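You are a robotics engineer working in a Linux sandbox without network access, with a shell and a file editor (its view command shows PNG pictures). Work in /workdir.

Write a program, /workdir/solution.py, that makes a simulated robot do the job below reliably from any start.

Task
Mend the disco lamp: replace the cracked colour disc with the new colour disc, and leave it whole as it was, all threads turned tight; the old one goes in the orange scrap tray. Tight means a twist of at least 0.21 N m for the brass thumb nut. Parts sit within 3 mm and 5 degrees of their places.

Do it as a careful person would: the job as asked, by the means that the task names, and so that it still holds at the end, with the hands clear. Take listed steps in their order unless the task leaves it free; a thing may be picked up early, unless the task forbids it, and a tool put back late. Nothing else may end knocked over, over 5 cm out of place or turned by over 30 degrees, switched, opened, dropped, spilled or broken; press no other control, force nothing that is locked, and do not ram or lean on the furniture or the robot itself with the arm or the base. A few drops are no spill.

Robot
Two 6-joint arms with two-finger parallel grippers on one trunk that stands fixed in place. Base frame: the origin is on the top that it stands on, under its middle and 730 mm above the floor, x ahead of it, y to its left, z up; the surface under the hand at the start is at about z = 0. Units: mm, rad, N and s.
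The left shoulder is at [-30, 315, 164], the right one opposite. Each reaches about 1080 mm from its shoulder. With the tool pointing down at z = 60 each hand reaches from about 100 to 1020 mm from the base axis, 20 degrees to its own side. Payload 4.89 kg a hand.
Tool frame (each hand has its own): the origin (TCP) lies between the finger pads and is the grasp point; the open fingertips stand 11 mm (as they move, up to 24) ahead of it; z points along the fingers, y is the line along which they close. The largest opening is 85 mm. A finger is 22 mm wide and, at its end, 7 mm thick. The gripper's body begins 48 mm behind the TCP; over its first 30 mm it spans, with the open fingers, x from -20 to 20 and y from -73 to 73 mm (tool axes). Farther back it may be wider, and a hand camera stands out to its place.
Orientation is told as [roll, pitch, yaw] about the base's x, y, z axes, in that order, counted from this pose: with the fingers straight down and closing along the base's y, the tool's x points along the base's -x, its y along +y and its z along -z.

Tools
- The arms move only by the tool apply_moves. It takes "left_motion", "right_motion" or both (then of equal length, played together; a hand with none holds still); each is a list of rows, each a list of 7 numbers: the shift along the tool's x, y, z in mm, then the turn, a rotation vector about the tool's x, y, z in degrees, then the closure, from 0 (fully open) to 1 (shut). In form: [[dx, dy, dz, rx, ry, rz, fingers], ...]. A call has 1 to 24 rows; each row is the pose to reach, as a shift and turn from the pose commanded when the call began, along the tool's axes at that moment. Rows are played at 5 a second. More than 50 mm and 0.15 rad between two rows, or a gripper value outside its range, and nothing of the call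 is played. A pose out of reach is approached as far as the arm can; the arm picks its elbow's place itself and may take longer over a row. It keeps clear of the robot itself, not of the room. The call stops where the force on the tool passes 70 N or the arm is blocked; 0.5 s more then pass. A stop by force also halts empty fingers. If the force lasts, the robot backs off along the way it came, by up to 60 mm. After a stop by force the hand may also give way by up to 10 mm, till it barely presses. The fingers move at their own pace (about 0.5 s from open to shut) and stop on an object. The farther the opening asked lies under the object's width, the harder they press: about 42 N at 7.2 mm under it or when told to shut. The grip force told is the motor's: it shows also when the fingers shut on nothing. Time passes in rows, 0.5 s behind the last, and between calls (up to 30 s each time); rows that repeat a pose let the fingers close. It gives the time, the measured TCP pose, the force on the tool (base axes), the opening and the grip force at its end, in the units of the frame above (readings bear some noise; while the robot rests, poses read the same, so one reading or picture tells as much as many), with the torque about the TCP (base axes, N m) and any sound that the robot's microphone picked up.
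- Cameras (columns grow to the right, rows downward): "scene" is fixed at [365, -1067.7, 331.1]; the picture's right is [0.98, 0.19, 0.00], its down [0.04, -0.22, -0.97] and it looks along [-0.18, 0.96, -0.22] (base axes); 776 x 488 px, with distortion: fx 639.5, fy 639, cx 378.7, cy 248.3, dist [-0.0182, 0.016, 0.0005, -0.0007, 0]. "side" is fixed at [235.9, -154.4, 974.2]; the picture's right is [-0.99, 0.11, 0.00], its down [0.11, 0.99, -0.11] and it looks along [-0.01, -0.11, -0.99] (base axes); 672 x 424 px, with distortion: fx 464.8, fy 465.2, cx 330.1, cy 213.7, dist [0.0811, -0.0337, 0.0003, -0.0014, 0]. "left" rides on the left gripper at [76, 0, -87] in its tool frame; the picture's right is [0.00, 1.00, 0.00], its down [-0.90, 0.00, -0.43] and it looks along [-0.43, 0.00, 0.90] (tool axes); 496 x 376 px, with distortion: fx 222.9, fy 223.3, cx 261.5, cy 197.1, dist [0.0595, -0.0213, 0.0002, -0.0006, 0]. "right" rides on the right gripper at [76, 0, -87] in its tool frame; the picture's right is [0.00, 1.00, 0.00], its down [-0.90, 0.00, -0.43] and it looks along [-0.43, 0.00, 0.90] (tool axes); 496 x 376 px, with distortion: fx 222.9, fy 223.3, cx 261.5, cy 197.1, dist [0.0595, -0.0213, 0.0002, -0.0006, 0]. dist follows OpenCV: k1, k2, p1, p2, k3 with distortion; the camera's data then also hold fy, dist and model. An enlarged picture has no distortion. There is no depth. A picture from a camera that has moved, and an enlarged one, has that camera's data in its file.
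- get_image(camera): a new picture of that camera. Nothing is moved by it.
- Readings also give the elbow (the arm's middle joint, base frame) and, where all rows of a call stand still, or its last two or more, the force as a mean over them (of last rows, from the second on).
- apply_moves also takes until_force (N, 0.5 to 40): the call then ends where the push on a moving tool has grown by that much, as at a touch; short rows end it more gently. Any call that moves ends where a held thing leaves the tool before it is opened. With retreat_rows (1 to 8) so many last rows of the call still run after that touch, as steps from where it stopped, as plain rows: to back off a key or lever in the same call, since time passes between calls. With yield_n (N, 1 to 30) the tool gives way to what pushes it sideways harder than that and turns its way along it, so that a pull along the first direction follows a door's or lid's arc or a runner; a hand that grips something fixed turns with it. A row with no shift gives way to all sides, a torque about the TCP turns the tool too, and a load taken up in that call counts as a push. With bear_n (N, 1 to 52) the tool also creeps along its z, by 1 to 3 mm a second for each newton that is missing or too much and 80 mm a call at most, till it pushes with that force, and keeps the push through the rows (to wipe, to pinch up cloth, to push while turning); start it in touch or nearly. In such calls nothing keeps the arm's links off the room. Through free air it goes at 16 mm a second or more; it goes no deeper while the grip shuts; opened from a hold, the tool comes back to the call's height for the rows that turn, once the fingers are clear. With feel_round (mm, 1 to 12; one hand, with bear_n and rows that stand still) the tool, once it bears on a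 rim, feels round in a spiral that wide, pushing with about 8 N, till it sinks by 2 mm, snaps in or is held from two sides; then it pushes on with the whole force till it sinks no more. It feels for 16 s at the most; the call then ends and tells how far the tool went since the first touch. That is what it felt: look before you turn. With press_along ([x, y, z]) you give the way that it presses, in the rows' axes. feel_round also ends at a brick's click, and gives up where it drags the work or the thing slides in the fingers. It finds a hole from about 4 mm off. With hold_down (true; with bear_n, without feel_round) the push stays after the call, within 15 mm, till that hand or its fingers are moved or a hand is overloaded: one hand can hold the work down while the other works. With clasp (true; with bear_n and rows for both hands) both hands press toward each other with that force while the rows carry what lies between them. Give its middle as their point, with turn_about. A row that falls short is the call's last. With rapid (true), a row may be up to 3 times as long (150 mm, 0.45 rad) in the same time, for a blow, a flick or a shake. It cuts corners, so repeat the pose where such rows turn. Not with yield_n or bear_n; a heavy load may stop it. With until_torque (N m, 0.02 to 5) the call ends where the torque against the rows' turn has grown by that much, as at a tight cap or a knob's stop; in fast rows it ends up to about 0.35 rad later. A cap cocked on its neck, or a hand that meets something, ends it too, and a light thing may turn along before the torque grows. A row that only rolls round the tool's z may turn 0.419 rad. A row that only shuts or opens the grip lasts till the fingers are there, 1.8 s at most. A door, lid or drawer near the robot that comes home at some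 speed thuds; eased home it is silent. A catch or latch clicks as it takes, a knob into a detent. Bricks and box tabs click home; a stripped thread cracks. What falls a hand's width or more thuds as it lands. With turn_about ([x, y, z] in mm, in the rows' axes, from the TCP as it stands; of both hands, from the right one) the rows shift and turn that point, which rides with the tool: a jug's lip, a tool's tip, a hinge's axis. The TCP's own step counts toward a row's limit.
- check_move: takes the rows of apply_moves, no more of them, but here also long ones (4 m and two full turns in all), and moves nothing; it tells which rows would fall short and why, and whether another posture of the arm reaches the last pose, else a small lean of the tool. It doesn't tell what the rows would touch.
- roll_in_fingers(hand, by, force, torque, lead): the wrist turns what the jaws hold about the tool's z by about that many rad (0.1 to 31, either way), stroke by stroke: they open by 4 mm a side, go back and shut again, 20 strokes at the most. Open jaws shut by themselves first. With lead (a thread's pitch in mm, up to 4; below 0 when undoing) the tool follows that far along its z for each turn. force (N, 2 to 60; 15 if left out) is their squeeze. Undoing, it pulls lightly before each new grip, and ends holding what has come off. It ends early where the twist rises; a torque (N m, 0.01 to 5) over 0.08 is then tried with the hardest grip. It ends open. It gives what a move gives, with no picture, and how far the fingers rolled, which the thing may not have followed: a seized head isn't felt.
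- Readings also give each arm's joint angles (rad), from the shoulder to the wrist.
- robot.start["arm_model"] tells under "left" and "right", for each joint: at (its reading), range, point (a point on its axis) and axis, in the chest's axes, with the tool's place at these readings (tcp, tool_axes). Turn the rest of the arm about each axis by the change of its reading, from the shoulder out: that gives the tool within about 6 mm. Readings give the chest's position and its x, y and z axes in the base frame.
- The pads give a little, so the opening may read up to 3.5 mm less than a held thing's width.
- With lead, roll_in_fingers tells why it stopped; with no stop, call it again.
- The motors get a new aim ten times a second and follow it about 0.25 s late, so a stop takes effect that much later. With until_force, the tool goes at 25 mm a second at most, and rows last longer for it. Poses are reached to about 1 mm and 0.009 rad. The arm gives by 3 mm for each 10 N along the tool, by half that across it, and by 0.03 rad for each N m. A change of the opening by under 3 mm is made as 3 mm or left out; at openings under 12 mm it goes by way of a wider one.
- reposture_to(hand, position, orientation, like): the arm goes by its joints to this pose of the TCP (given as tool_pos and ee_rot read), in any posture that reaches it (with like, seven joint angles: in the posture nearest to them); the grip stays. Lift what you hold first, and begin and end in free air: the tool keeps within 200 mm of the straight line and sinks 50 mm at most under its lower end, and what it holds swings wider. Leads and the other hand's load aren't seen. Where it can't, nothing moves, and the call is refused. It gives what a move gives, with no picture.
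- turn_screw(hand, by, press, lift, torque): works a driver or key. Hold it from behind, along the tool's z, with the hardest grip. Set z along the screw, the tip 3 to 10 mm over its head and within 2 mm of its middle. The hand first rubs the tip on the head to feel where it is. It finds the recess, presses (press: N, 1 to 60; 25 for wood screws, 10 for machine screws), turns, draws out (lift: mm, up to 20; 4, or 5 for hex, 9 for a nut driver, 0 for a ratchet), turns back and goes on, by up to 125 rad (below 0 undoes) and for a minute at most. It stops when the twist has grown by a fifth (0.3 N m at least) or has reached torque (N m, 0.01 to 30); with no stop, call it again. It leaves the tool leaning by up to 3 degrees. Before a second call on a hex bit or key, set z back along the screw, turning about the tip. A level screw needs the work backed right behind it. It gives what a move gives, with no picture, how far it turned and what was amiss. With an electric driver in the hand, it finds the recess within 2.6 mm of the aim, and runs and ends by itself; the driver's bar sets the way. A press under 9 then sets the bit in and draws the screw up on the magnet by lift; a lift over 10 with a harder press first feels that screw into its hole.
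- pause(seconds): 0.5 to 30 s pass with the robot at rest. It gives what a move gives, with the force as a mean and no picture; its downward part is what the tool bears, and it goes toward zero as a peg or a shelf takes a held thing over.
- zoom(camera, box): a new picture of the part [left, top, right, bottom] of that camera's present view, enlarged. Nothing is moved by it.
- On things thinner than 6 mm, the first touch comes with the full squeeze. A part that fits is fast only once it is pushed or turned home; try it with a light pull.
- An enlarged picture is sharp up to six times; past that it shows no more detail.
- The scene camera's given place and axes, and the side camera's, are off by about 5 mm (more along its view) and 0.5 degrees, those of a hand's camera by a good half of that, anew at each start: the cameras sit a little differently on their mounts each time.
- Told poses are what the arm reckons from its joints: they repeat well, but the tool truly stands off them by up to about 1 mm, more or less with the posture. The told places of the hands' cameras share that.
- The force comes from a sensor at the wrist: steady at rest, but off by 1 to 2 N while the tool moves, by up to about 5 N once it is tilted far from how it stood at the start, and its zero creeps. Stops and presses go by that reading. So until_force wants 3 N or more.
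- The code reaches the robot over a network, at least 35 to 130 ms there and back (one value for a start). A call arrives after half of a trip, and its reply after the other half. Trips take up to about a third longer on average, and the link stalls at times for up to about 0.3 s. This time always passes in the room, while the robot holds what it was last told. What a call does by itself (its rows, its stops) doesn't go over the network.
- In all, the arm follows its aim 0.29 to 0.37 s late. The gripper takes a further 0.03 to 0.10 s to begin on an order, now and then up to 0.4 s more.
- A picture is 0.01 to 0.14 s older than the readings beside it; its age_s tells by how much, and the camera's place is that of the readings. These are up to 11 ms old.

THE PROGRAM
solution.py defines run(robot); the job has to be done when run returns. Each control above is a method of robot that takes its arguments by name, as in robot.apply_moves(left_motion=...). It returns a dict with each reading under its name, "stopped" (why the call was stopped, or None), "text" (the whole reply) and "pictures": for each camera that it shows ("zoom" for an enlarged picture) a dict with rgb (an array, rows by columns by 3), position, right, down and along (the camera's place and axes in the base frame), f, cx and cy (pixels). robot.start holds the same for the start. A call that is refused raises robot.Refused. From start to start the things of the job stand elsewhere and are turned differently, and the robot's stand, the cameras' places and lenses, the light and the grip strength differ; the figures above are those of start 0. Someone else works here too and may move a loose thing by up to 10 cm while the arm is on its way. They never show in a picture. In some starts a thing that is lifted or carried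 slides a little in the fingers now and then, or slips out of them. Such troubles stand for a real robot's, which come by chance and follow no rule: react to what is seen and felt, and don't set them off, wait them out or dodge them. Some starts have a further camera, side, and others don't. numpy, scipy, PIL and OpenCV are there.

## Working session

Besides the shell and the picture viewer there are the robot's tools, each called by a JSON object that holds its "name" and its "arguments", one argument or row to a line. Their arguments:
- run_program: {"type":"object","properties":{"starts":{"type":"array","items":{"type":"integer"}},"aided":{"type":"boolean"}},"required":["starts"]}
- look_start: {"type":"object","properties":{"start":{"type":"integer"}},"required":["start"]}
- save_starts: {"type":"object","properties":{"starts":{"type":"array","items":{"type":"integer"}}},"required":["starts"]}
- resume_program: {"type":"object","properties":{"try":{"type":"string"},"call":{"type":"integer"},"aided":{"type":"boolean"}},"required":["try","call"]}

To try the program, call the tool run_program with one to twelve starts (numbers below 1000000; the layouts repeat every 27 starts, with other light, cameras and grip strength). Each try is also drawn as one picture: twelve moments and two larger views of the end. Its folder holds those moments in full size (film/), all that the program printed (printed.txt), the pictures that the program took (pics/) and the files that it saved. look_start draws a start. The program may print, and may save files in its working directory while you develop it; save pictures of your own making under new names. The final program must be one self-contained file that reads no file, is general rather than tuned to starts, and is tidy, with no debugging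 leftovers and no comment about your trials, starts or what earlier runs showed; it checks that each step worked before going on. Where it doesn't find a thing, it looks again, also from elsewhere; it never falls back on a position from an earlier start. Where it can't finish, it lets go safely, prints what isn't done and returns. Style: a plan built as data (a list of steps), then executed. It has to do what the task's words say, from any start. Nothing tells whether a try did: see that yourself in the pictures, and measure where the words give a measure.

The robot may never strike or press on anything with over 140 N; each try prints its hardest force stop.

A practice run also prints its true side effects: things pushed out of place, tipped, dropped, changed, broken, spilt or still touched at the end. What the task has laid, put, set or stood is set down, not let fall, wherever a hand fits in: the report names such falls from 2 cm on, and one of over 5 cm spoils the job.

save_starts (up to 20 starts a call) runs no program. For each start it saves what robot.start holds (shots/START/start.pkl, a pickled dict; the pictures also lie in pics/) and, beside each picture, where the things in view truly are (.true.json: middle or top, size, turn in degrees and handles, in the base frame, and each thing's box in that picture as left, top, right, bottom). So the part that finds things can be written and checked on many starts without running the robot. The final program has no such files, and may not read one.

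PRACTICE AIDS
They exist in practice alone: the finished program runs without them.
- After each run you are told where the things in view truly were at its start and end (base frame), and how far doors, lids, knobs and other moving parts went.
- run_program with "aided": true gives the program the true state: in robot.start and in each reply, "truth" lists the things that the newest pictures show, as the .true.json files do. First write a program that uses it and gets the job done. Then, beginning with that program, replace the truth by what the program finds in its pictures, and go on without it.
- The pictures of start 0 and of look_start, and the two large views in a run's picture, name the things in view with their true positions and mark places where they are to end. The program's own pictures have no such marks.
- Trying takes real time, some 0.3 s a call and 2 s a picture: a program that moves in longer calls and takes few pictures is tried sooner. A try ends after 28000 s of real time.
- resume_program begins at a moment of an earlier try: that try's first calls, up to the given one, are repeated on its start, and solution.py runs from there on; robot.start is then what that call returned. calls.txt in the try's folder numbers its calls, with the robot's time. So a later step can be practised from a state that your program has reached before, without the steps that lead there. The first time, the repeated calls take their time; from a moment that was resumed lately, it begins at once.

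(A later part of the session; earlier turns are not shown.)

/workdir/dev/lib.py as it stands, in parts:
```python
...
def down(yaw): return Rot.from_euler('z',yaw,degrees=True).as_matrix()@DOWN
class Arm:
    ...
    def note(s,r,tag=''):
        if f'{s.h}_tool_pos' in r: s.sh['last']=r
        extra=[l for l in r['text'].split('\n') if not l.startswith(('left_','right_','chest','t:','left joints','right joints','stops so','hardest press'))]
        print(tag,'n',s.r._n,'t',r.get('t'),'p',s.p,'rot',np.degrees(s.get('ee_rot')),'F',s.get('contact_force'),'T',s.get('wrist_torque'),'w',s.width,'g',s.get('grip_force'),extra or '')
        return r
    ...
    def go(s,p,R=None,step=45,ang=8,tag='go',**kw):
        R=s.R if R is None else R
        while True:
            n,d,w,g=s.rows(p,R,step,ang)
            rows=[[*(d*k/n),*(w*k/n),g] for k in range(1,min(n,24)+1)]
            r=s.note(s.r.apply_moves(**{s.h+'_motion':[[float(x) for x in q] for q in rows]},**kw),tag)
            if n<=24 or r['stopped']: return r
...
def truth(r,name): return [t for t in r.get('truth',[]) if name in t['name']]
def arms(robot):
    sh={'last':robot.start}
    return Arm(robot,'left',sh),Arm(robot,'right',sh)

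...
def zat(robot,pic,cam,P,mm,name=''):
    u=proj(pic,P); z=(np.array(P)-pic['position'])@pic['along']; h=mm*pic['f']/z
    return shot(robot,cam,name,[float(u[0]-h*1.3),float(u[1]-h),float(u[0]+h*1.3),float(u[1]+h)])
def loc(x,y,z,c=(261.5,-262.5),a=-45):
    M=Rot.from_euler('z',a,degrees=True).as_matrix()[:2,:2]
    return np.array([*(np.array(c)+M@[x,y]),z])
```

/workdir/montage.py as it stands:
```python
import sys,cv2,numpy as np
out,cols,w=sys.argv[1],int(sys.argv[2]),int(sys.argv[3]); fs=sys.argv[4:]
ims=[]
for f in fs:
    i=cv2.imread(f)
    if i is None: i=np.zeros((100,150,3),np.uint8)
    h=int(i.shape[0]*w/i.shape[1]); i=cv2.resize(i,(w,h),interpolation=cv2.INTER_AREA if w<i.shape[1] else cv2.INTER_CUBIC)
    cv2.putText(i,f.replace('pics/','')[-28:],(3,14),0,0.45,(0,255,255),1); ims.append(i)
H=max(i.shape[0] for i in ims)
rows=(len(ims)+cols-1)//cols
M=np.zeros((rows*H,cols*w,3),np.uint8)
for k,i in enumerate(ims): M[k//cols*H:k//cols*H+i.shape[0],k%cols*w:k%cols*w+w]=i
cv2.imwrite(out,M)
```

View /workdir/pics/m1.png

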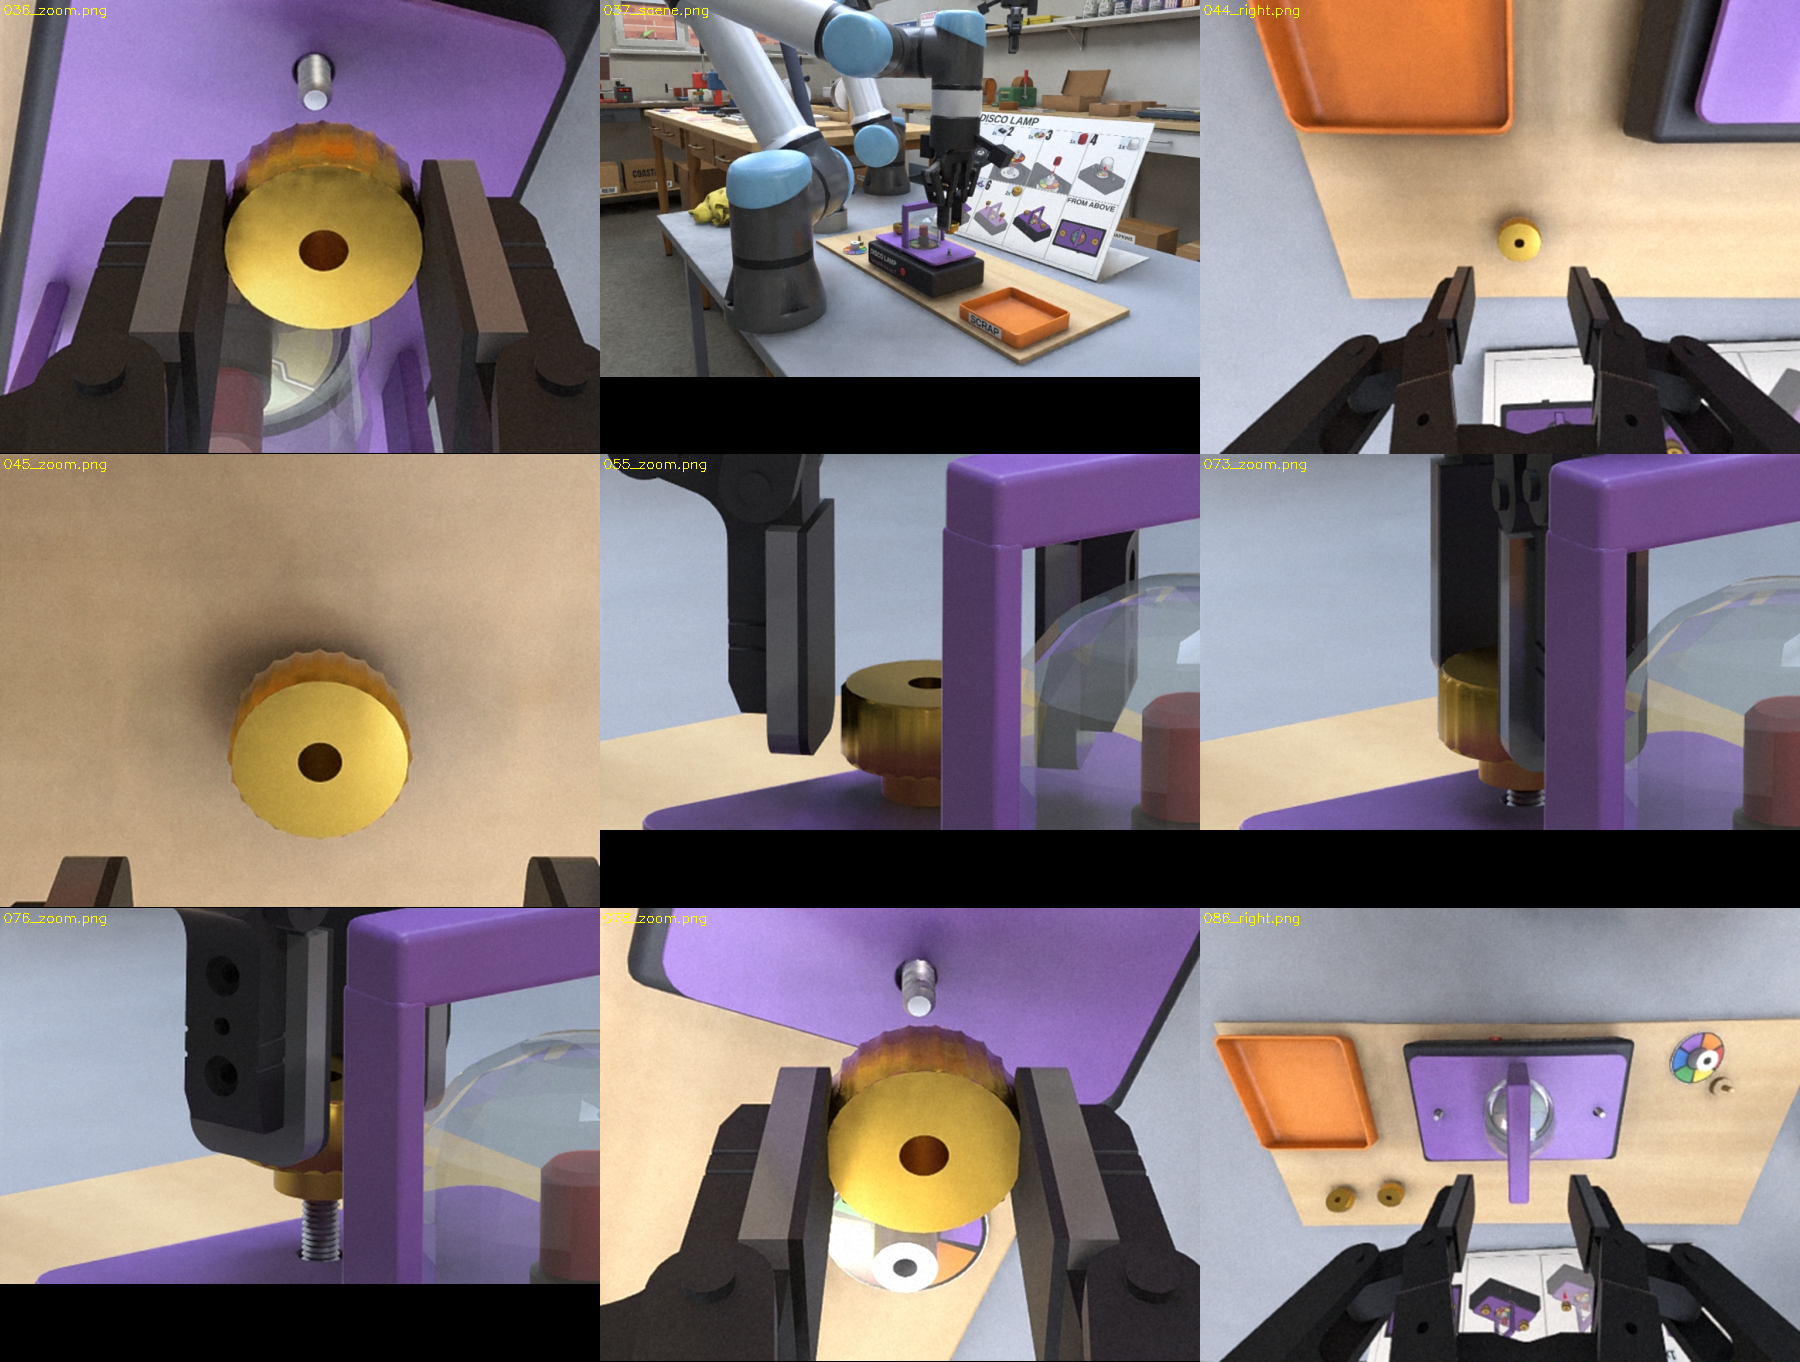

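```bash
cd /workdir; cat > dev/e6.py <<'E'
import pickle
def run(robot):
    L,R=arms(robot); t0=time.time()
    g=truth(robot.start,'guard')[0]; c=g['centre'][:2]; a=g['yaw']
    P=lambda x,y,z: loc(x,y,z,c,a)
    log=[]
    rows=lambda A,p,Rr,n:[[float(x) for x in (*(A.R.T@(np.array(p,float)-A.p)*k/n),*(Rot.from_matrix(A.R.T@Rr).as_rotvec(degrees=True)*k/n),0)] for k in range(1,n+1)]
    R.note(robot.apply_moves(left_motion=rows(L,L.p*[1,1,0]+[0,0,420],L.R,4),right_motion=rows(R,R.p*[1,1,0]+[0,0,380],R.R,4)))
    L.go([420,420,450],down(0))
    def view(p,yaw,zooms=()):
        R.go(p,down(yaw))
        r=robot.get_image(camera='right'); pic=r['pictures']['right']; log.append((dict((k,v) for k,v in R.sh['last'].items() if k.startswith('right')),pic,r['truth']))
        for Q,mm in zooms:
            r=zat(robot,pic,'right',Q,mm); log.append((log[-1][0],r['pictures']['zoom'],r['truth']))
    n1,n2=P(68,0,83),P(-68,0,83); d=truth(robot.start,'new colour')[0]['centre']
    Z=[(n1,25),(n2,25)]
    view(P(0,20,330),a+90,[(P(0,0,65),80)])
    view(P(0,0,200),a+90,Z+[(d,35)])
    view(P(0,0,200),a+0,Z)
    view(P(0,0,200),a-45,Z)
    view(P(0,0,200),a+90,Z)
    view(P(0,0,200),a+190,Z)
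    view(P(68,0,165),a+90,Z)
    view(P(68,0,125),a+0,Z[:1])
    R.go(P(68,0,180)); 
    view(P(-60,70,180),a+90,[(d,35)])
    rng=np.random.default_rng(1); data=[]
    for i in range(24):
        s=[0.3,1,0.3,10,0.5,0.2][i%6]; dd=rng.normal(size=3)*s; n=[1,3][(i//6)%2]
        r=robot.apply_moves(right_motion=[[*map(float,dd),0,0,0,0]]*n)
        data.append((dd,r['right_tool_pos'],r['right_ee_rot'],r['right_joint angles'],r['t']))
    pickle.dump((log,data),open('log.pkl','wb'))
    print('real',time.time()-t0,t0)
E
cat dev/lib.py dev/e6.py > solution.py
```

```text
(no output)
```

{"name": "run_program", "arguments": {
  "starts": [2,3,7,8,9,13],
  "aided": true
}}

```text
start 2: the program ran to its end; ended at 65 s after 61 calls; force stops 0; side effects: none; picture: runs/009_start2/film.png
truly, at the start (base frame, mm): new colour disc middle [156.0, -139.0, 18.0], turned 170.0 degrees; prism dome middle [262.0, -262.0, 85.0], turned -45.0 degrees; purple dome guard middle [262.0, -262.0, 100.0], turned -45.0 degrees; red spindle cap middle [262.0, -262.0, 89.0], turned -45.0 degrees; brass thumb nut middle [214.0, -214.0, 74.0], turned -45.0 degrees; brass thumb nut middle [310.0, -310.0, 74.0], turned -45.0 degrees; cracked colour disc middle [262.0, -262.0, 71.0], turned -45.0 degrees; disco scrap top [407.0, -414.0, 13.0], turned -45.0 degrees; disco lamp leaflet middle [453.0, 1.0, 133.0], turned -44.0 degrees; orange scrap tray middle [407.0, -414.0, 20.0], turned -45.0 degrees; disco lamp housing middle [262.0, -262.0, 50.0], turned -45.0 degrees; disco lamp board middle [297.0, -226.0, 15.0], turned -45.0 degrees
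truly, at the end (base frame, mm): new colour disc middle [156.0, -139.0, 18.0], turned 170.0 degrees; prism dome middle [262.0, -262.0, 85.0], turned -45.0 degrees; purple dome guard middle [262.0, -262.0, 100.0], turned -45.0 degrees; red spindle cap middle [262.0, -262.0, 89.0], turned -45.0 degrees; brass thumb nut middle [214.0, -214.0, 74.0], turned -45.0 degrees; brass thumb nut middle [310.0, -310.0, 74.0], turned -45.0 degrees; cracked colour disc middle [262.0, -262.0, 71.0], turned -45.0 degrees; disco scrap top [407.0, -414.0, 13.0], turned -45.0 degrees; disco lamp housing middle [262.0, -262.0, 50.0], turned -45.0 degrees; disco lamp board middle [297.0, -226.0, 15.0], turned -45.0 degrees; disco lamp leaflet middle [453.0, 1.0, 133.0], turned -44.0 degrees; orange scrap tray middle [407.0, -414.0, 20.0], turned -45.0 degrees
 n 2 t 1.6 p [ 338.9 -447.1  380.2] rot [-0.11 -0.11  0.  ] F [0.3, 0.1, -0.5] T [-0.02, 0.04, 0.0] w 85.1 g 0.1 
go n 3 t 4.8 p [419.3 419.6 450.9] rot [-0.23 -0.23 -0.11] F [0.4, -0.7, -0.2] T [0.11, 0.04, -0.01] w 85.1 g 0.0 
go n 4 t 6.7 p [ 275.6 -247.6  329.5] rot [ 0.11  0.29 45.09] F [0.1, -0.3, 0.2] T [0.07, 0.01, 0.0] w 85.1 g 0.0 
go n 7 t 8.4 p [ 263.  -262.1  200.3] rot [ 0.11 -0.29 44.98] F [0.5, 0.1, 0.2] T [0.01, 0.06, 0.02] w 85.1 g 0.0 
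go n 12 t 12.3 p [ 262.6 -262.5  200.2] rot [  0.    -0.4  -45.32] F [0.4, -0.3, 0.4] T [0.07, 0.06, 0.01] w 85.1 g 0.1 
go n 16 t 14.7 p [ 262.2 -261.8  199.7] rot [  0.    -0.11 -89.67] F [0.5, -0.4, 0.1] T [0.08, 0.08, 0.02] w 85.1 g 0.0 
go n 20 t 19.4 p [ 261.4 -261.9  200.3] rot [ 0.11 -0.11 44.98] F [0.2, 0.0, 0.2] T [0.03, 0.03, 0.02] w 85.1 g 0.0 
go n 24 t 23.2 p [ 261.4 -261.7  200. ] rot [  0.29   0.   144.9 ] F [0.6, -0.1, 0.0] T [0.04, 0.09, 0.01] w 85.1 g 0.2 
go n 28 t 27.1 p [ 311.2 -309.9  164.8] rot [ 0.52 -0.11 44.81] F [0.0, 0.3, 0.6] T [-0.02, -0.01, 0.0] w 85.1 g 0.1 
go n 32 t 30.8 p [ 309.9 -310.6  125.1] rot [  0.17  -0.11 -44.69] F [0.6, 0.1, 0.6] T [0.01, 0.09, 0.0] w 85.1 g 0.0 
go n 35 t 32.3 p [ 309.5 -309.5  179.6] rot [  0.29  -0.23 -44.58] F [0.3, 0.0, -0.3] T [0.03, 0.07, -0.01] w 85.1 g 0.1 
go n 36 t 35.6 p [ 269.7 -170.   179.5] rot [-0.23  0.11 44.81] F [0.6, -0.2, -0.5] T [0.04, 0.08, 0.01] w 85.1 g 0.0 
real 156.0290606021881 1798365355.6755323

start 3: the program ran to its end; ended at 58 s after 61 calls; force stops 0; side effects: none; picture: runs/009_start3/film.png
truly, at the start (base frame, mm): new colour disc middle [114.0, -157.0, 22.0], turned 95.0 degrees; prism dome middle [262.0, -262.0, 85.0], turned -45.0 degrees; purple dome guard middle [262.0, -262.0, 100.0], turned -45.0 degrees; red spindle cap middle [262.0, -262.0, 89.0], turned -45.0 degrees; brass thumb nut middle [214.0, -214.0, 74.0], turned -45.0 degrees; brass thumb nut middle [310.0, -310.0, 74.0], turned -45.0 degrees; cracked colour disc middle [262.0, -262.0, 71.0], turned -45.0 degrees; disco scrap top [407.0, -414.0, 13.0], turned -45.0 degrees; disco lamp leaflet middle [477.0, -6.0, 133.0], turned -55.0 degrees; orange scrap tray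 middle [407.0, -414.0, 20.0], turned -45.0 degrees; disco lamp board middle [297.0, -226.0, 15.0], turned -45.0 degrees; disco lamp housing middle [262.0, -262.0, 50.0], turned -45.0 degrees
truly, at the end (base frame, mm): new colour disc middle [114.0, -157.0, 22.0], turned 95.0 degrees; prism dome middle [262.0, -262.0, 85.0], turned -45.0 degrees; purple dome guard middle [262.0, -262.0, 100.0], turned -45.0 degrees; red spindle cap middle [262.0, -262.0, 89.0], turned -45.0 degrees; brass thumb nut middle [214.0, -214.0, 74.0], turned -45.0 degrees; brass thumb nut middle [310.0, -310.0, 74.0], turned -45.0 degrees; cracked colour disc middle [262.0, -262.0, 71.0], turned -45.0 degrees; disco scrap top [407.0, -414.0, 13.0], turned -45.0 degrees; disco lamp housing middle [262.0, -262.0, 50.0], turned -45.0 degrees; disco lamp board middle [297.0, -226.0, 15.0], turned -45.0 degrees; disco lamp leaflet middle [477.0, -6.0, 133.0], turned -55.0 degrees; orange scrap tray middle [407.0, -414.0, 20.0], turned -45.0 degrees
 n 2 t 1.5 p [ 431.8 -537.1  379.7] rot [ 0.   -0.11  0.  ] F [0.7, -0.4, -0.7] T [0.05, 0.09, -0.02] w 85.1 g 0.0 
go n 3 t 4.4 p [420.1 420.1 451. ] rot [-0.29 -0.11  0.  ] F [-0.5, 0.0, -0.3] T [0.01, -0.07, 0.01] w 85.1 g 0.0 
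go n 4 t 6.8 p [ 275.9 -248.5  330.2] rot [ 0.    0.17 45.21] F [0.8, -1.1, 0.0] T [0.17, 0.11, -0.01] w 85.1 g 0.1 
go n 7 t 8.4 p [ 262.1 -261.9  200.4] rot [ 0.11 -0.11 44.69] F [0.1, -0.6, -0.8] T [0.09, 0.02, -0.01] w 85.1 g 0.0 
go n 12 t 11.7 p [ 262.  -262.   199.8] rot [ -0.11  -0.17 -44.69] F [0.7, -0.2, -0.9] T [0.03, 0.1, -0.01] w 85.1 g 0.0 
go n 16 t 13.8 p [ 261.9 -262.   199.6] rot [ -0.23   0.11 -90.13] F [0.6, -0.5, -0.2] T [0.08, 0.1, -0.01] w 85.1 g 0.0 
go n 20 t 18.0 p [ 261.9 -261.8  200. ] rot [-0.11  0.   44.92] F [0.6, -0.2, -0.4] T [0.03, 0.08, 0.0] w 85.1 g 0.0 
go n 24 t 21.5 p [ 262.  -261.6  199.7] rot [  0.     0.   145.02] F [0.7, 0.3, -0.3] T [-0.04, 0.09, 0.0] w 85.1 g 0.2 
go n 28 t 24.9 p [ 310.5 -310.5  165.7] rot [ 0.23 -0.17 44.86] F [0.4, -0.5, -0.1] T [0.07, 0.06, -0.01] w 85.1 g 0.1 
go n 32 t 28.2 p [ 310.7 -310.7  125.3] rot [ -0.11  -0.17 -44.81] F [0.8, -0.2, -0.1] T [0.04, 0.12, -0.01] w 85.1 g 0.0 
go n 35 t 29.4 p [ 309.4 -309.7  179.6] rot [  0.    -0.29 -44.69] F [0.6, -0.1, -0.8] T [0.02, 0.1, -0.02] w 85.1 g 0.0 
go n 36 t 32.5 p [ 269.8 -169.8  179.9] rot [-0.23  0.11 45.09] F [1.3, -0.5, -0.9] T [0.09, 0.17, 0.0] w 85.1 g 0.0 
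real 146.29276585578918 1798365356.0143516

start 7: the program ran to its end; ended at 61 s after 61 calls; force stops 0; side effects: none; picture: runs/009_start7/film.png
truly, at the start (base frame, mm): new colour disc middle [325.0, 284.0, 18.0], turned -15.0 degrees; prism dome middle [250.0, 80.0, 85.0], turned -90.0 degrees; purple dome guard middle [250.0, 80.0, 100.0], turned -90.0 degrees; red spindle cap middle [250.0, 80.0, 89.0], turned -90.0 degrees; brass thumb nut middle [250.0, 148.0, 74.0], turned -90.0 degrees; brass thumb nut middle [250.0, 12.0, 74.0], turned -90.0 degrees; cracked colour disc middle [250.0, 80.0, 71.0], turned -90.0 degrees; disco scrap top [245.0, -130.0, 13.0], turned -90.0 degrees; disco lamp leaflet middle [601.0, 154.0, 133.0], turned -87.0 degrees; disco lamp board middle [300.0, 80.0, 15.0], turned -90.0 degrees; orange scrap tray middle [245.0, -130.0, 20.0], turned -90.0 degrees; disco lamp housing middle [250.0, 80.0, 50.0], turned -90.0 degrees
truly, at the end (base frame, mm): new colour disc middle [325.0, 284.0, 18.0], turned -15.0 degrees; prism dome middle [250.0, 80.0, 85.0], turned -90.0 degrees; purple dome guard middle [250.0, 80.0, 100.0], turned -90.0 degrees; red spindle cap middle [250.0, 80.0, 89.0], turned -90.0 degrees; brass thumb nut middle [250.0, 148.0, 74.0], turned -90.0 degrees; brass thumb nut middle [250.0, 12.0, 74.0], turned -90.0 degrees; cracked colour disc middle [250.0, 80.0, 71.0], turned -90.0 degrees; disco scrap top [245.0, -130.0, 13.0], turned -90.0 degrees; disco lamp housing middle [250.0, 80.0, 50.0], turned -90.0 degrees; disco lamp board middle [300.0, 80.0, 15.0], turned -90.0 degrees; disco lamp leaflet middle [601.0, 154.0, 133.0], turned -87.0 degrees; orange scrap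 tray middle [245.0, -130.0, 20.0], turned -90.0 degrees
 n 2 t 1.6 p [555.5 -77.2 379.9] rot [0. 0. 0.] F [-0.9, 0.6, -0.9] T [-0.08, -0.14, -0.01] w 85.3 g 0.1 
go n 3 t 2.7 p [419.4 419.5 450.1] rot [ 0.23 -0.17 -0.11] F [-0.3, -0.6, 0.9] T [0.1, -0.02, 0.01] w 85.3 g 0.0 
go n 4 t 5.1 p [269.9  80.5 329.1] rot [-0.17 -0.11 -0.11] F [-0.2, 0.6, -0.2] T [-0.07, -0.02, 0.0] w 85.3 g 0.1 
go n 7 t 6.8 p [250.3  79.5 200.4] rot [-0.11  0.06  0.  ] F [-0.5, 0.9, 0.2] T [-0.12, -0.07, 0.0] w 85.3 g 0.0 
go n 12 t 10.5 p [249.8  80.2 200.5] rot [  0.     0.17 -90.07] F [0.1, 0.1, -0.1] T [0.0, 0.01, -0.01] w 85.3 g 0.1 
go n 16 t 12.7 p [251.1  79.  199.5] rot [   0.      0.23 -120.78] F [-0.4, -0.6, -0.3] T [0.08, -0.06, 0.0] w 85.3 g 0.1 ['right hand out of reach, approached as far as the arm can: row 5 (row 5: joint 6 at its end (1 is at the shoulder); short by 1.0 mm and 0.105 rad)']
go n 20 t 17.0 p [249.4  80.3 200. ] rot [ 0.11  0.29 -0.17] F [-0.3, 0.0, 0.1] T [0.0, -0.06, 0.0] w 85.3 g 0.1 
go n 24 t 20.8 p [250.2  80.2 200. ] rot [ 0.23  0.11 99.98] F [-0.7, 0.5, -0.6] T [-0.06, -0.13, 0.01] w 85.3 g 0.1 
go n 28 t 24.5 p [251.2  12.1 165. ] rot [0.17 0.   0.17] F [-0.3, 1.1, 0.0] T [-0.15, -0.06, 0.0] w 85.3 g 0.1 
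go n 32 t 28.0 p [249.8  11.7 125.5] rot [  0.    -0.23 -90.24] F [-0.1, 0.5, 0.3] T [-0.08, -0.02, 0.0] w 85.3 g 0.0 
go n 35 t 29.4 p [249.7  11.5 180.2] rot [  0.29   0.   -90.07] F [-0.3, -0.5, -1.4] T [0.07, -0.06, -0.01] w 85.3 g 0.1 
go n 36 t 32.6 p [320.  140.7 179.5] rot [-0.29 -0.11 -0.17] F [-0.2, 0.2, 0.0] T [-0.04, -0.05, -0.01] w 85.3 g 0.0 
real 135.02883386611938 1798365407.6533008

start 8: the program ran to its end; ended at 60 s after 61 calls; force stops 0; side effects: none; picture: runs/009_start8/film.png
truly, at the start (base frame, mm): new colour disc middle [200.0, 274.0, 18.0], turned -170.0 degrees; prism dome middle [250.0, 80.0, 85.0], turned -90.0 degrees; purple dome guard middle [250.0, 80.0, 100.0], turned -90.0 degrees; red spindle cap middle [250.0, 80.0, 89.0], turned -90.0 degrees; brass thumb nut middle [250.0, 148.0, 74.0], turned -90.0 degrees; brass thumb nut middle [250.0, 12.0, 74.0], turned -90.0 degrees; cracked colour disc middle [250.0, 80.0, 71.0], turned -90.0 degrees; disco scrap top [245.0, -130.0, 13.0], turned -90.0 degrees; disco lamp leaflet middle [586.0, 190.0, 133.0], turned -80.0 degrees; disco lamp board middle [300.0, 80.0, 15.0], turned -90.0 degrees; disco lamp housing middle [250.0, 80.0, 50.0], turned -90.0 degrees; orange scrap tray middle [245.0, -130.0, 20.0], turned -90.0 degrees
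truly, at the end (base frame, mm): new colour disc middle [200.0, 274.0, 18.0], turned -170.0 degrees; prism dome middle [250.0, 80.0, 85.0], turned -90.0 degrees; purple dome guard middle [250.0, 80.0, 100.0], turned -90.0 degrees; red spindle cap middle [250.0, 80.0, 89.0], turned -90.0 degrees; brass thumb nut middle [250.0, 148.0, 74.0], turned -90.0 degrees; brass thumb nut middle [250.0, 12.0, 74.0], turned -90.0 degrees; cracked colour disc middle [250.0, 80.0, 71.0], turned -90.0 degrees; disco scrap top [245.0, -130.0, 13.0], turned -90.0 degrees; disco lamp housing middle [250.0, 80.0, 50.0], turned -90.0 degrees; disco lamp board middle [300.0, 80.0, 15.0], turned -90.0 degrees; disco lamp leaflet middle [586.0, 190.0, 133.0], turned -80.0 degrees; orange scrap tray middle [245.0, -130.0, 20.0], turned -90.0 degrees
 n 2 t 1.6 p [474.5  -6.9 380. ] rot [0. 0. 0.] F [-0.1, -0.2, 0.2] T [0.01, -0.01, -0.02] w 85.1 g 0.1 
go n 3 t 3.2 p [419.9 420.  449.2] rot [ 0.11 -0.17  0.  ] F [0.1, 0.2, 0.7] T [-0.02, 0.04, -0.01] w 85.1 g 0.1 
go n 4 t 5.1 p [270.1  79.6 329.9] rot [-0.11 -0.11  0.  ] F [0.1, 0.5, 0.3] T [-0.06, 0.01, 0.0] w 85.1 g 0.0 
go n 7 t 6.7 p [249.4  80.3 200. ] rot [-0.11  0.    0.  ] F [-0.2, 0.2, 0.2] T [-0.02, -0.04, 0.01] w 85.1 g 0.0 
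go n 12 t 10.1 p [249.9  80.2 199.6] rot [ -0.11   0.   -90.13] F [0.1, 0.1, -0.1] T [-0.02, 0.02, 0.01] w 85.1 g 0.1 
go n 16 t 12.2 p [251.4  79.9 200.5] rot [  -0.29    0.52 -121.01] F [-0.1, 0.0, 0.0] T [-0.02, -0.02, 0.0] w 85.1 g 0.0 ['right hand out of reach, approached as far as the arm can: row 5 (row 5: joint 6 at its end (1 is at the shoulder); short by 1.0 mm and 0.105 rad)']
go n 20 t 16.4 p [249.9  79.4 199.9] rot [-0.11  0.17 -0.11] F [0.3, 0.0, 0.2] T [-0.01, 0.03, 0.01] w 85.1 g 0.0 
go n 24 t 20.0 p [250.2  80.2 199.6] rot [ -0.06   0.17 100.21] F [-0.4, -0.3, 0.6] T [0.03, -0.08, 0.0] w 85.1 g 0.1 
go n 28 t 23.6 p [249.8  11.9 165.5] rot [-0.11  0.23  0.  ] F [0.1, 0.3, -0.1] T [-0.04, 0.02, 0.01] w 85.1 g 0.1 
go n 32 t 27.0 p [250.1  12.1 124.8] rot [  0.     0.   -90.18] F [-0.1, 0.3, 0.2] T [-0.05, -0.03, 0.02] w 85.1 g 0.1 
go n 35 t 28.3 p [250.1  12.1 180. ] rot [  0.11   0.11 -90.18] F [0.1, 0.1, -0.4] T [-0.02, 0.0, -0.02] w 85.1 g 0.0 
go n 36 t 31.5 p [319.4 139.7 180.3] rot [-0.11  0.    0.11] F [0.0, 0.1, 0.4] T [-0.02, -0.02, -0.01] w 85.1 g 0.1 
real 133.860937833786 1798365409.3753629

start 9: the program crashed; ended at 32 s after 37 calls; force stops 0; side effects: none; picture: runs/009_start9/film.png
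truly, at the start (base frame, mm): new colour disc middle [103.0, -174.0, 18.0], turned -173.0 degrees; prism dome middle [262.0, -262.0, 85.0], turned -45.0 degrees; purple dome guard middle [262.0, -262.0, 100.0], turned -45.0 degrees; red spindle cap middle [262.0, -262.0, 89.0], turned -45.0 degrees; brass thumb nut middle [214.0, -214.0, 74.0], turned -45.0 degrees; brass thumb nut middle [310.0, -310.0, 74.0], turned -45.0 degrees; cracked colour disc middle [262.0, -262.0, 71.0], turned -45.0 degrees; disco scrap top [407.0, -414.0, 13.0], turned -45.0 degrees; disco lamp leaflet middle [470.0, -6.0, 133.0], turned -45.0 degrees; orange scrap tray middle [407.0, -414.0, 20.0], turned -45.0 degrees; disco lamp housing middle [262.0, -262.0, 50.0], turned -45.0 degrees
truly, at the end (base frame, mm): new colour disc middle [103.0, -174.0, 18.0], turned -173.0 degrees; prism dome middle [262.0, -262.0, 85.0], turned -45.0 degrees; purple dome guard middle [262.0, -262.0, 100.0], turned -45.0 degrees; red spindle cap middle [262.0, -262.0, 89.0], turned -45.0 degrees; brass thumb nut middle [214.0, -214.0, 74.0], turned -45.0 degrees; brass thumb nut middle [310.0, -310.0, 74.0], turned -45.0 degrees; cracked colour disc middle [262.0, -262.0, 71.0], turned -45.0 degrees; disco scrap top [407.0, -414.0, 13.0], turned -45.0 degrees; disco lamp housing middle [262.0, -262.0, 50.0], turned -45.0 degrees; disco lamp board middle [297.0, -226.0, 15.0], turned -45.0 degrees; disco lamp leaflet middle [470.0, -6.0, 133.0], turned -45.0 degrees; orange scrap tray middle [407.0, -414.0, 20.0], turned -45.0 degrees
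1.6 p [ 413.8 -501.3  379.7] rot [0. 0. 0.] F [0.4, -1.1, -1.1] T [0.17, 0.06, 0.01] w 85.0 g 0.1 
go n 3 t 4.3 p [420.6 420.3 450.5] rot [-0.17 -0.06  0.  ] F [0.3, 0.1, -0.6] T [-0.01, 0.03, 0.02] w 85.0 g 0.1 
go n 4 t 6.4 p [ 275.3 -247.9  330. ] rot [-0.23  0.   45.09] F [0.2, -0.7, -0.9] T [0.11, 0.03, 0.0] w 85.0 g 0.1 
go n 7 t 7.8 p [ 262.2 -261.9  200.4] rot [ 0.23  0.   45.09] F [0.2, -0.2, 0.2] T [0.05, 0.03, 0.01] w 85.0 g 0.0 
go n 12 t 11.2 p [ 262.2 -262.1  200.1] rot [ -0.11   0.11 -45.21] F [0.5, -0.7, 0.5] T [0.11, 0.08, 0.01] w 85.0 g 0.1 
go n 16 t 13.2 p [ 261.9 -261.4  200. ] rot [ -0.23   0.11 -90.13] F [-0.2, -0.5, 0.3] T [0.08, -0.03, 0.01] w 85.0 g 0.1 
go n 20 t 17.5 p [ 262.2 -262.   199.6] rot [-0.46 -0.29 45.32] F [0.1, -0.9, 0.2] T [0.14, 0.02, 0.0] w 85.0 g 0.0 
go n 24 t 21.0 p [ 261.7 -262.2  200.2] rot [  0.11   0.   144.9 ] F [0.0, -0.6, -0.6] T [0.1, 0.01, 0.01] w 85.0 g 0.0 
go n 28 t 24.4 p [ 309.6 -310.4  164.7] rot [ 0.17  0.17 44.81] F [0.1, -0.5, -0.5] T [0.06, 0.02, 0.0] w 85.0 g 0.0 
go n 32 t 27.7 p [ 310.4 -310.3  125.2] rot [ -0.23  -0.23 -44.69] F [-0.6, 0.3, 0.1] T [-0.04, -0.09, 0.02] w 85.0 g 0.0 
go n 35 t 29.0 p [ 310.  -310.4  179.6] rot [ -0.06  -0.23 -44.63] F [0.3, 0.0, -0.5] T [0.0, 0.05, 0.0] w 85.0 g 0.0 
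go n 36 t 32.1 p [ 269.6 -169.8  180.5] rot [ 0.    0.   44.58] F [-0.2, -0.2, 0.1] T [0.02, -0.03, 0.0] w 85.0 g 0.1 
Traceback (most recent call last):
  File "solution.py", line 88, in run
    view(P(-60,70,180),a+90,[(d,35)])
    ~~~~^^^^^^^^^^^^^^^^^^^^^^^^^^^^^
  File "solution.py", line 76, in view
    r=zat(robot,pic,'right',Q,mm); log.append((log[-1][0],r['pictures']['zoom'],r['truth']))
  File "solution.py", line 59, in zat
    return shot(robot,cam,name,[float(u[0]-h*1.3),float(u[1]-h),float(u[0]+h*1.3),float(u[1]+h)])
  File "solution.py", line 51, in shot
    r=robot.get_image(camera=cam) if box is None else robot.zoom(camera=cam,box=box)
                                                      ~~~~~~~~~~^^^^^^^^^^^^^^^^^^^^
Refused: -1.262204755420008 is not a number from 0 to 376

start 13: the program ran to its end; ended at 61 s after 61 calls; force stops 0; side effects: none; picture: runs/009_start13/film.png
truly, at the start (base frame, mm): new colour disc middle [115.0, -155.0, 22.0], turned 135.0 degrees; prism dome middle [262.0, -262.0, 85.0], turned -45.0 degrees; purple dome guard middle [262.0, -262.0, 100.0], turned -45.0 degrees; red spindle cap middle [262.0, -262.0, 89.0], turned -45.0 degrees; brass thumb nut middle [214.0, -214.0, 74.0], turned -45.0 degrees; brass thumb nut middle [310.0, -310.0, 74.0], turned -45.0 degrees; cracked colour disc middle [262.0, -262.0, 71.0], turned -45.0 degrees; disco scrap top [407.0, -414.0, 13.0], turned -45.0 degrees; disco lamp leaflet middle [459.0, -11.0, 133.0], turned -38.0 degrees; disco lamp housing middle [262.0, -262.0, 50.0], turned -45.0 degrees; orange scrap tray middle [407.0, -414.0, 20.0], turned -45.0 degrees; disco lamp board middle [297.0, -226.0, 15.0], turned -45.0 degrees
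truly, at the end (base frame, mm): new colour disc middle [115.0, -155.0, 22.0], turned 135.0 degrees; prism dome middle [262.0, -262.0, 85.0], turned -45.0 degrees; purple dome guard middle [262.0, -262.0, 100.0], turned -45.0 degrees; red spindle cap middle [262.0, -262.0, 89.0], turned -45.0 degrees; brass thumb nut middle [214.0, -214.0, 74.0], turned -45.0 degrees; brass thumb nut middle [310.0, -310.0, 74.0], turned -45.0 degrees; cracked colour disc middle [262.0, -262.0, 71.0], turned -45.0 degrees; disco scrap top [407.0, -414.0, 13.0], turned -45.0 degrees; disco lamp housing middle [262.0, -262.0, 50.0], turned -45.0 degrees; disco lamp board middle [297.0, -226.0, 15.0], turned -45.0 degrees; disco lamp leaflet middle [459.0, -11.0, 133.0], turned -38.0 degrees; orange scrap tray middle [407.0, -414.0, 20.0], turned -45.0 degrees
 n 2 t 1.6 p [ 267.7 -391.4  380.5] rot [-0.11 -0.11  0.11] F [0.1, 0.0, -0.1] T [-0.01, 0.01, -0.01] w 85.2 g 0.0 
go n 3 t 4.3 p [419.7 419.8 449.5] rot [-0.29 -0.11 -0.11] F [0.4, -0.3, 0.3] T [0.08, 0.06, 0.04] w 85.2 g 0.1 
go n 4 t 6.2 p [ 276.3 -248.   329.5] rot [ 0.17  0.29 44.98] F [-0.1, -0.4, 0.5] T [0.05, -0.02, 0.0] w 85.2 g 0.1 
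go n 7 t 7.8 p [ 263.  -262.2  200.3] rot [ 0.   -0.11 44.92] F [0.1, 0.1, 0.7] T [-0.03, 0.03, 0.02] w 85.2 g 0.1 
go n 12 t 11.4 p [ 261.9 -261.9  199.6] rot [  0.     0.   -44.81] F [0.6, -0.3, 0.9] T [0.05, 0.1, 0.0] w 85.2 g 0.3 
go n 16 t 13.7 p [ 261.9 -261.9  200.1] rot [  0.11   0.   -90.18] F [0.3, 0.0, 0.3] T [-0.01, 0.04, -0.02] w 85.2 g 0.0 
go n 20 t 18.2 p [ 262.3 -262.3  199.7] rot [ 0.11  0.   45.09] F [-0.3, 0.5, 0.0] T [-0.07, -0.03, -0.01] w 85.2 g 0.1 
go n 24 t 21.9 p [ 261.8 -261.3  200.3] rot [  0.11   0.4  144.9 ] F [0.2, -0.4, 0.1] T [0.05, 0.03, 0.0] w 85.2 g 0.1 
go n 28 t 25.6 p [ 309.6 -310.2  165.2] rot [ 0.11 -0.11 44.81] F [0.2, -0.4, 0.5] T [0.05, 0.04, 0.0] w 85.2 g 0.0 
go n 32 t 29.1 p [ 310.3 -310.2  124.9] rot [ -0.11   0.23 -44.81] F [0.0, -0.3, 0.9] T [0.04, 0.01, 0.0] w 85.2 g 0.0 
go n 35 t 30.4 p [ 309.8 -310.2  180.2] rot [  0.     0.11 -44.69] F [0.4, -0.4, -0.6] T [0.05, 0.06, -0.02] w 85.2 g 0.0 
go n 36 t 33.5 p [ 269.4 -170.   179.8] rot [-0.11  0.11 45.09] F [0.1, -0.8, 0.2] T [0.12, 0.02, -0.01] w 85.2 g 0.1 
real 152.7319872379303 1798365355.9314172
```

```bash
cd /workdir; tail -qn1 runs/009*/printed.txt; ls runs/009_start2; grep -h stopped runs/009*/printed.txt | cut -c1-300;  grep -h reach runs/009*/printed.txt | cut -c1-300
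```

```text
real 152.7319872379303 1798365355.9314172
real 156.0290606021881 1798365355.6755323
real 146.29276585578918 1798365356.0143516
real 135.02883386611938 1798365407.6533008
real 133.860937833786 1798365409.3753629
Refused: -1.262204755420008 is not a number from 0 to 376
calls.txt
film
film.png
log.pkl
pics
printed.txt
solution.py
go n 16 t 12.7 p [251.1  79.  199.5] rot [   0.      0.23 -120.78] F [-0.4, -0.6, -0.3] T [0.08, -0.06, 0.0] w 85.3 g 0.1 ['right hand out of reach, approached as far as the arm can: row 5 (row 5: joint 6 at its end (1 is at the shoulder); short by 1.0 mm and 0.105 rad)']
go n 16 t 12.2 p [251.4  79.9 200.5] rot [  -0.29    0.52 -121.01] F [-0.1, 0.0, 0.0] T [-0.02, -0.02, 0.0] w 85.1 g 0.0 ['right hand out of reach, approached as far as the arm can: row 5 (row 5: joint 6 at its end (1 is at the shoulder); short by 1.0 mm and 0.105 rad)']
```

```bash
cd /workdir; python3 - <<'E'
import pickle,numpy as np
from scipy.spatial.transform import Rotation as Rot
np.set_printoptions(precision=2,suppress=True,linewidth=200)
DOWN=np.diag([-1.,1.,-1.])
for s in (2,7):
    log,data=pickle.load(open(f'runs/009_start{s}/log.pkl','rb'))
    R=Rot.from_euler('xyz',np.mean([d[2] for d in data],0)).as_matrix()@DOWN
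    cmd=np.cumsum([R@d[0] for d in data],0); m=np.array([d[1] for d in data]); e=m-cmd; e-=e.mean(0)
    for d,ee in zip(data,e): print(R@d[0],ee,np.degrees(d[2]),d[4])
    print(e.std(0))
    for st,pic,tr in log[:8]:
        Rt=Rot.from_euler('xyz',st['right_ee_rot']).as_matrix()@DOWN
        print(Rt.T@(pic['position']-st['right_tool_pos']),np.round(Rt.T@pic['along'],4).tolist(),np.round(Rt.T@pic['right'],4).tolist(),pic['f'],pic['cx'],pic['cy'],pic['rgb'].shape)
E
cd runs/009_start3/pics; python3 /workdir/montage.py /workdir/pics/m1.png 5 380 $(ls *.png | grep -v '^000_')
```

```text
[-0.25  0.1  -0.1 ] [-0.24 -0.21 -0.03] [ 0.    0.11 44.69] 36.9
[ 0.29  1.56 -0.45] [-0.13 -0.37  0.42] [-0.11  0.11 44.69] 37.9
[-0.01  0.24 -0.11] [-0.52  0.19  0.23] [-0.11  0.11 44.69] 38.9
[-2.3  -1.88 -5.46] [-0.23 -0.03  0.29] [ 0.    0.11 44.69] 39.8
[0.32 0.2  0.24] [ 0.05  0.37 -0.05] [ 0.    0.11 44.69] 40.9
[-0.09 -0.08  0.06] [ 0.14  0.35 -0.11] [ 0.    0.11 44.69] 41.9
[ 0.22  0.11 -0.  ] [-0.08  0.34 -0.11] [ 0.    0.11 44.69] 43.3
[-0.72  1.11 -1.01] [ 0.34  0.03 -0.6 ] [ 0.    0.11 44.69] 44.6
[0.98 0.17 0.05] [ 0.46  0.26 -0.35] [-0.11  0.11 44.69] 46.0
[ 1.5   4.48 -2.18] [-0.04 -0.33 -0.07] [ 0.    0.11 44.69] 47.4
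[-0.36 -1.14  0.19] [-0.27 -0.29 -0.16] [-0.11  0.11 44.69] 48.8
[-0.38 -0.2  -0.13] [ 0.11 -0.09 -0.03] [ 0.    0.11 44.69] 50.2
[ 0.46 -0.24 -0.05] [-0.35  0.15  0.02] [ 0.    0.11 44.69] 51.2
[ 0.79 -0.95  0.68] [-0.34  0.1   0.34] [ 0.    0.11 44.69] 52.2
[ 0.21 -0.19  0.03] [ 0.25 -0.01  0.21] [ 0.    0.11 44.69] 53.2
[-0.92 -0.41  5.06] [-0.13 -0.31  0.44] [-0.11  0.11 44.69] 54.2
[-0.52  0.11 -0.16] [ 0.4  -0.41  0.6 ] [ 0.    0.11 44.69] 55.2
[0.01 0.22 0.1 ] [0.08 0.27 0.5 ] [-0.11  0.11 44.69] 56.2
[ 0.04 -0.41 -0.27] [ 0.45 -0.32 -0.52] [-0.11  0.11 44.69] 57.6
[ 0.89 -0.87  0.31] [-0.15 -0.05  0.16] [-0.11  0.11 44.69] 58.9
[-0.07  0.05  0.29] [-0.08 -0.09 -0.13] [ 0.    0.11 44.69] 60.3
[6.47 9.22 4.64] [-0.15 -0.01 -0.38] [ 0.    0.11 44.69] 61.7
[-0.35  0.19  0.82] [ 0.1  0.3 -0.3] [ 0.    0.11 44.69] 63.1
[-0.21  0.14  0.06] [ 0.31  0.16 -0.36] [ 0.    0.11 44.69] 64.5
[0.26 0.25 0.32]
[ 76.45  -1.05 -86.72] [-0.4307, 0.0001, 0.9025] [-0.0002, 1.0, -0.0002] 222.9 261.5 197.1 (376, 496, 3)
[ 76.45  -1.19 -86.72] [-0.4312, 0.0006, 0.9023] [-0.0005, 1.0, -0.0009] 816.1 247.9 420.2 (375, 496, 3)
[ 76.57  -0.63 -86.79] [-0.43, -0.0006, 0.9029] [0.001, 1.0, 0.0011] 222.9 261.5 197.1 (376, 496, 3)
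[ 76.57  -0.64 -86.69] [-0.4303, -0.001, 0.9028] [0.001, 1.0, 0.0016] 1637.4 747.2 335.7 (375, 496, 3)
[ 76.57  -0.49 -86.69] [-0.4304, -0.0011, 0.9027] [0.001, 1.0001, 0.0018] 1637.4 -271.0 335.7 (375, 496, 3)
[ 76.57  -0.49 -86.69] [-0.4304, -0.0011, 0.9027] [0.001, 1.0001, 0.0018] 1525.8 -622.5 386.8 (375, 496, 3)
[ 75.76  -0.14 -86.43] [-0.4299, -0.0007, 0.9028] [0.0008, 1.0, 0.0012] 222.9 261.5 197.1 (376, 496, 3)
[ 75.76  -0.14 -86.43] [-0.43, -0.0004, 0.9028] [0.0015, 1.0, 0.0012] 1852.4 243.8 -117.5 (375, 496, 3)
[-0.1   0.25 -0.1 ] [ 0.25 -0.15  0.32] [-0.29 -0.11 -0.29] 33.8
[ 1.31  0.9  -0.45] [ 0.34  0.26 -0.63] [-0.29 -0.11 -0.29] 34.8
[ 0.16  0.17 -0.11] [ 0.08  0.08 -0.32] [-0.29 -0.11 -0.29] 35.7
[-2.93  0.27 -5.47] [ 0.01 -0.19 -0.05] [-0.29 -0.11 -0.29] 36.7
[ 0.37 -0.08  0.24] [-0.36 -0.11 -0.09] [-0.29 -0.11 -0.29] 37.7
[-0.12  0.01  0.06] [-0.24 -0.11 -0.15] [-0.29 -0.11 -0.29] 38.6
[ 0.23 -0.08 -0.  ] [-0.48 -0.04 -0.14] [-0.29 -0.11 -0.29] 40.0
[ 0.28  1.29 -1.01] [-0.66 -0.12 -0.13] [-0.29 -0.11 -0.29] 41.3
[ 0.81 -0.57  0.06] [-0.57 -0.05 -0.19] [-0.29 -0.11 -0.29] 42.7
[ 4.24  2.1  -2.18] [0.19 0.24 0.09] [-0.29 -0.11 -0.29] 44.1
[-1.06 -0.55  0.19] [ 0.55  0.19 -0.2 ] [-0.29 -0.11 -0.29] 45.4
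[-0.41  0.13 -0.13] [-0.44 -0.04  0.13] [-0.29 -0.11 -0.29] 46.8
[ 0.15 -0.5  -0.05] [ 0.11 -0.24 -0.02] [-0.29 -0.11 -0.29] 47.8
[-0.12 -1.22  0.69] [-0.57  0.08 -0.01] [-0.29 -0.11 -0.29] 48.7
[ 0.02 -0.28  0.03] [ 0.21 -0.04  0.16] [-0.29 -0.11 -0.29] 49.7
[-0.96  0.39  5.06] [0.17 0.18 0.2 ] [-0.29 -0.11 -0.29] 50.6
[-0.29  0.45 -0.16] [ 0.46 -0.27  0.26] [-0.29 -0.11 -0.29] 51.6
[0.16 0.15 0.1 ] [ 0.3  -0.31  0.16] [-0.29 -0.11 -0.29] 52.5
[-0.26 -0.32 -0.27] [ 0.57 -0.09  0.44] [-0.29 -0.11 -0.29] 53.9
[ 0.01 -1.25  0.32] [-0.05  0.75 -0.08] [-0.29 -0.11 -0.29] 55.2
[-0.02  0.08  0.29] [-0.03  0.67 -0.38] [-0.29 -0.11 -0.29] 56.6
[11.07  1.96  4.68] [-0.51 -0.29  0.04] [-0.29 -0.11 -0.29] 58.0
[-0.12  0.38  0.82] [ 0.31 -0.08  0.32] [-0.29 -0.11 -0.29] 59.3
[-0.05  0.25  0.06] [ 0.36 -0.32  0.26] [-0.29 -0.11 -0.29] 60.7
[0.38 0.27 0.25]
[ 75.83  -0.01 -86.95] [-0.4286, 0.0039, 0.9035] [0.002, 1.0, -0.0033] 222.9 261.5 197.1 (376, 496, 3)
[ 75.73  -0.01 -87.05] [-0.4282, 0.0042, 0.9036] [0.0021, 1.0, -0.0036] 812.8 250.1 423.3 (375, 496, 3)
[ 76.19   0.53 -86.83] [-0.4305, 0.0016, 0.9026] [0.0001, 1.0, -0.0018] 222.9 261.5 197.1 (376, 496, 3)
[ 76.19   0.43 -86.92] [-0.4306, 0.002, 0.9026] [0.0001, 1.0, -0.0022] 1640.0 757.8 332.6 (375, 496, 3)
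[ 76.19   0.43 -86.92] [-0.4307, 0.0022, 0.9025] [0.0, 1.0, -0.0024] 1640.0 -260.2 332.6 (375, 496, 3)
[ 76.09   0.43 -86.92] [-0.4307, 0.0023, 0.9025] [0.0, 1.0, -0.0025] 1674.6 -836.5 78.0 (375, 496, 3)
[ 76.56   0.31 -86.47] [-0.4284, 0.0007, 0.9036] [0.0004, 1.0, -0.0006] 222.9 261.5 197.1 (376, 496, 3)
[ 76.66   0.21 -86.47] [-0.4284, 0.001, 0.9036] [0.001, 1.0, -0.0007] 1862.4 249.6 -141.9 (375, 496, 3)
```

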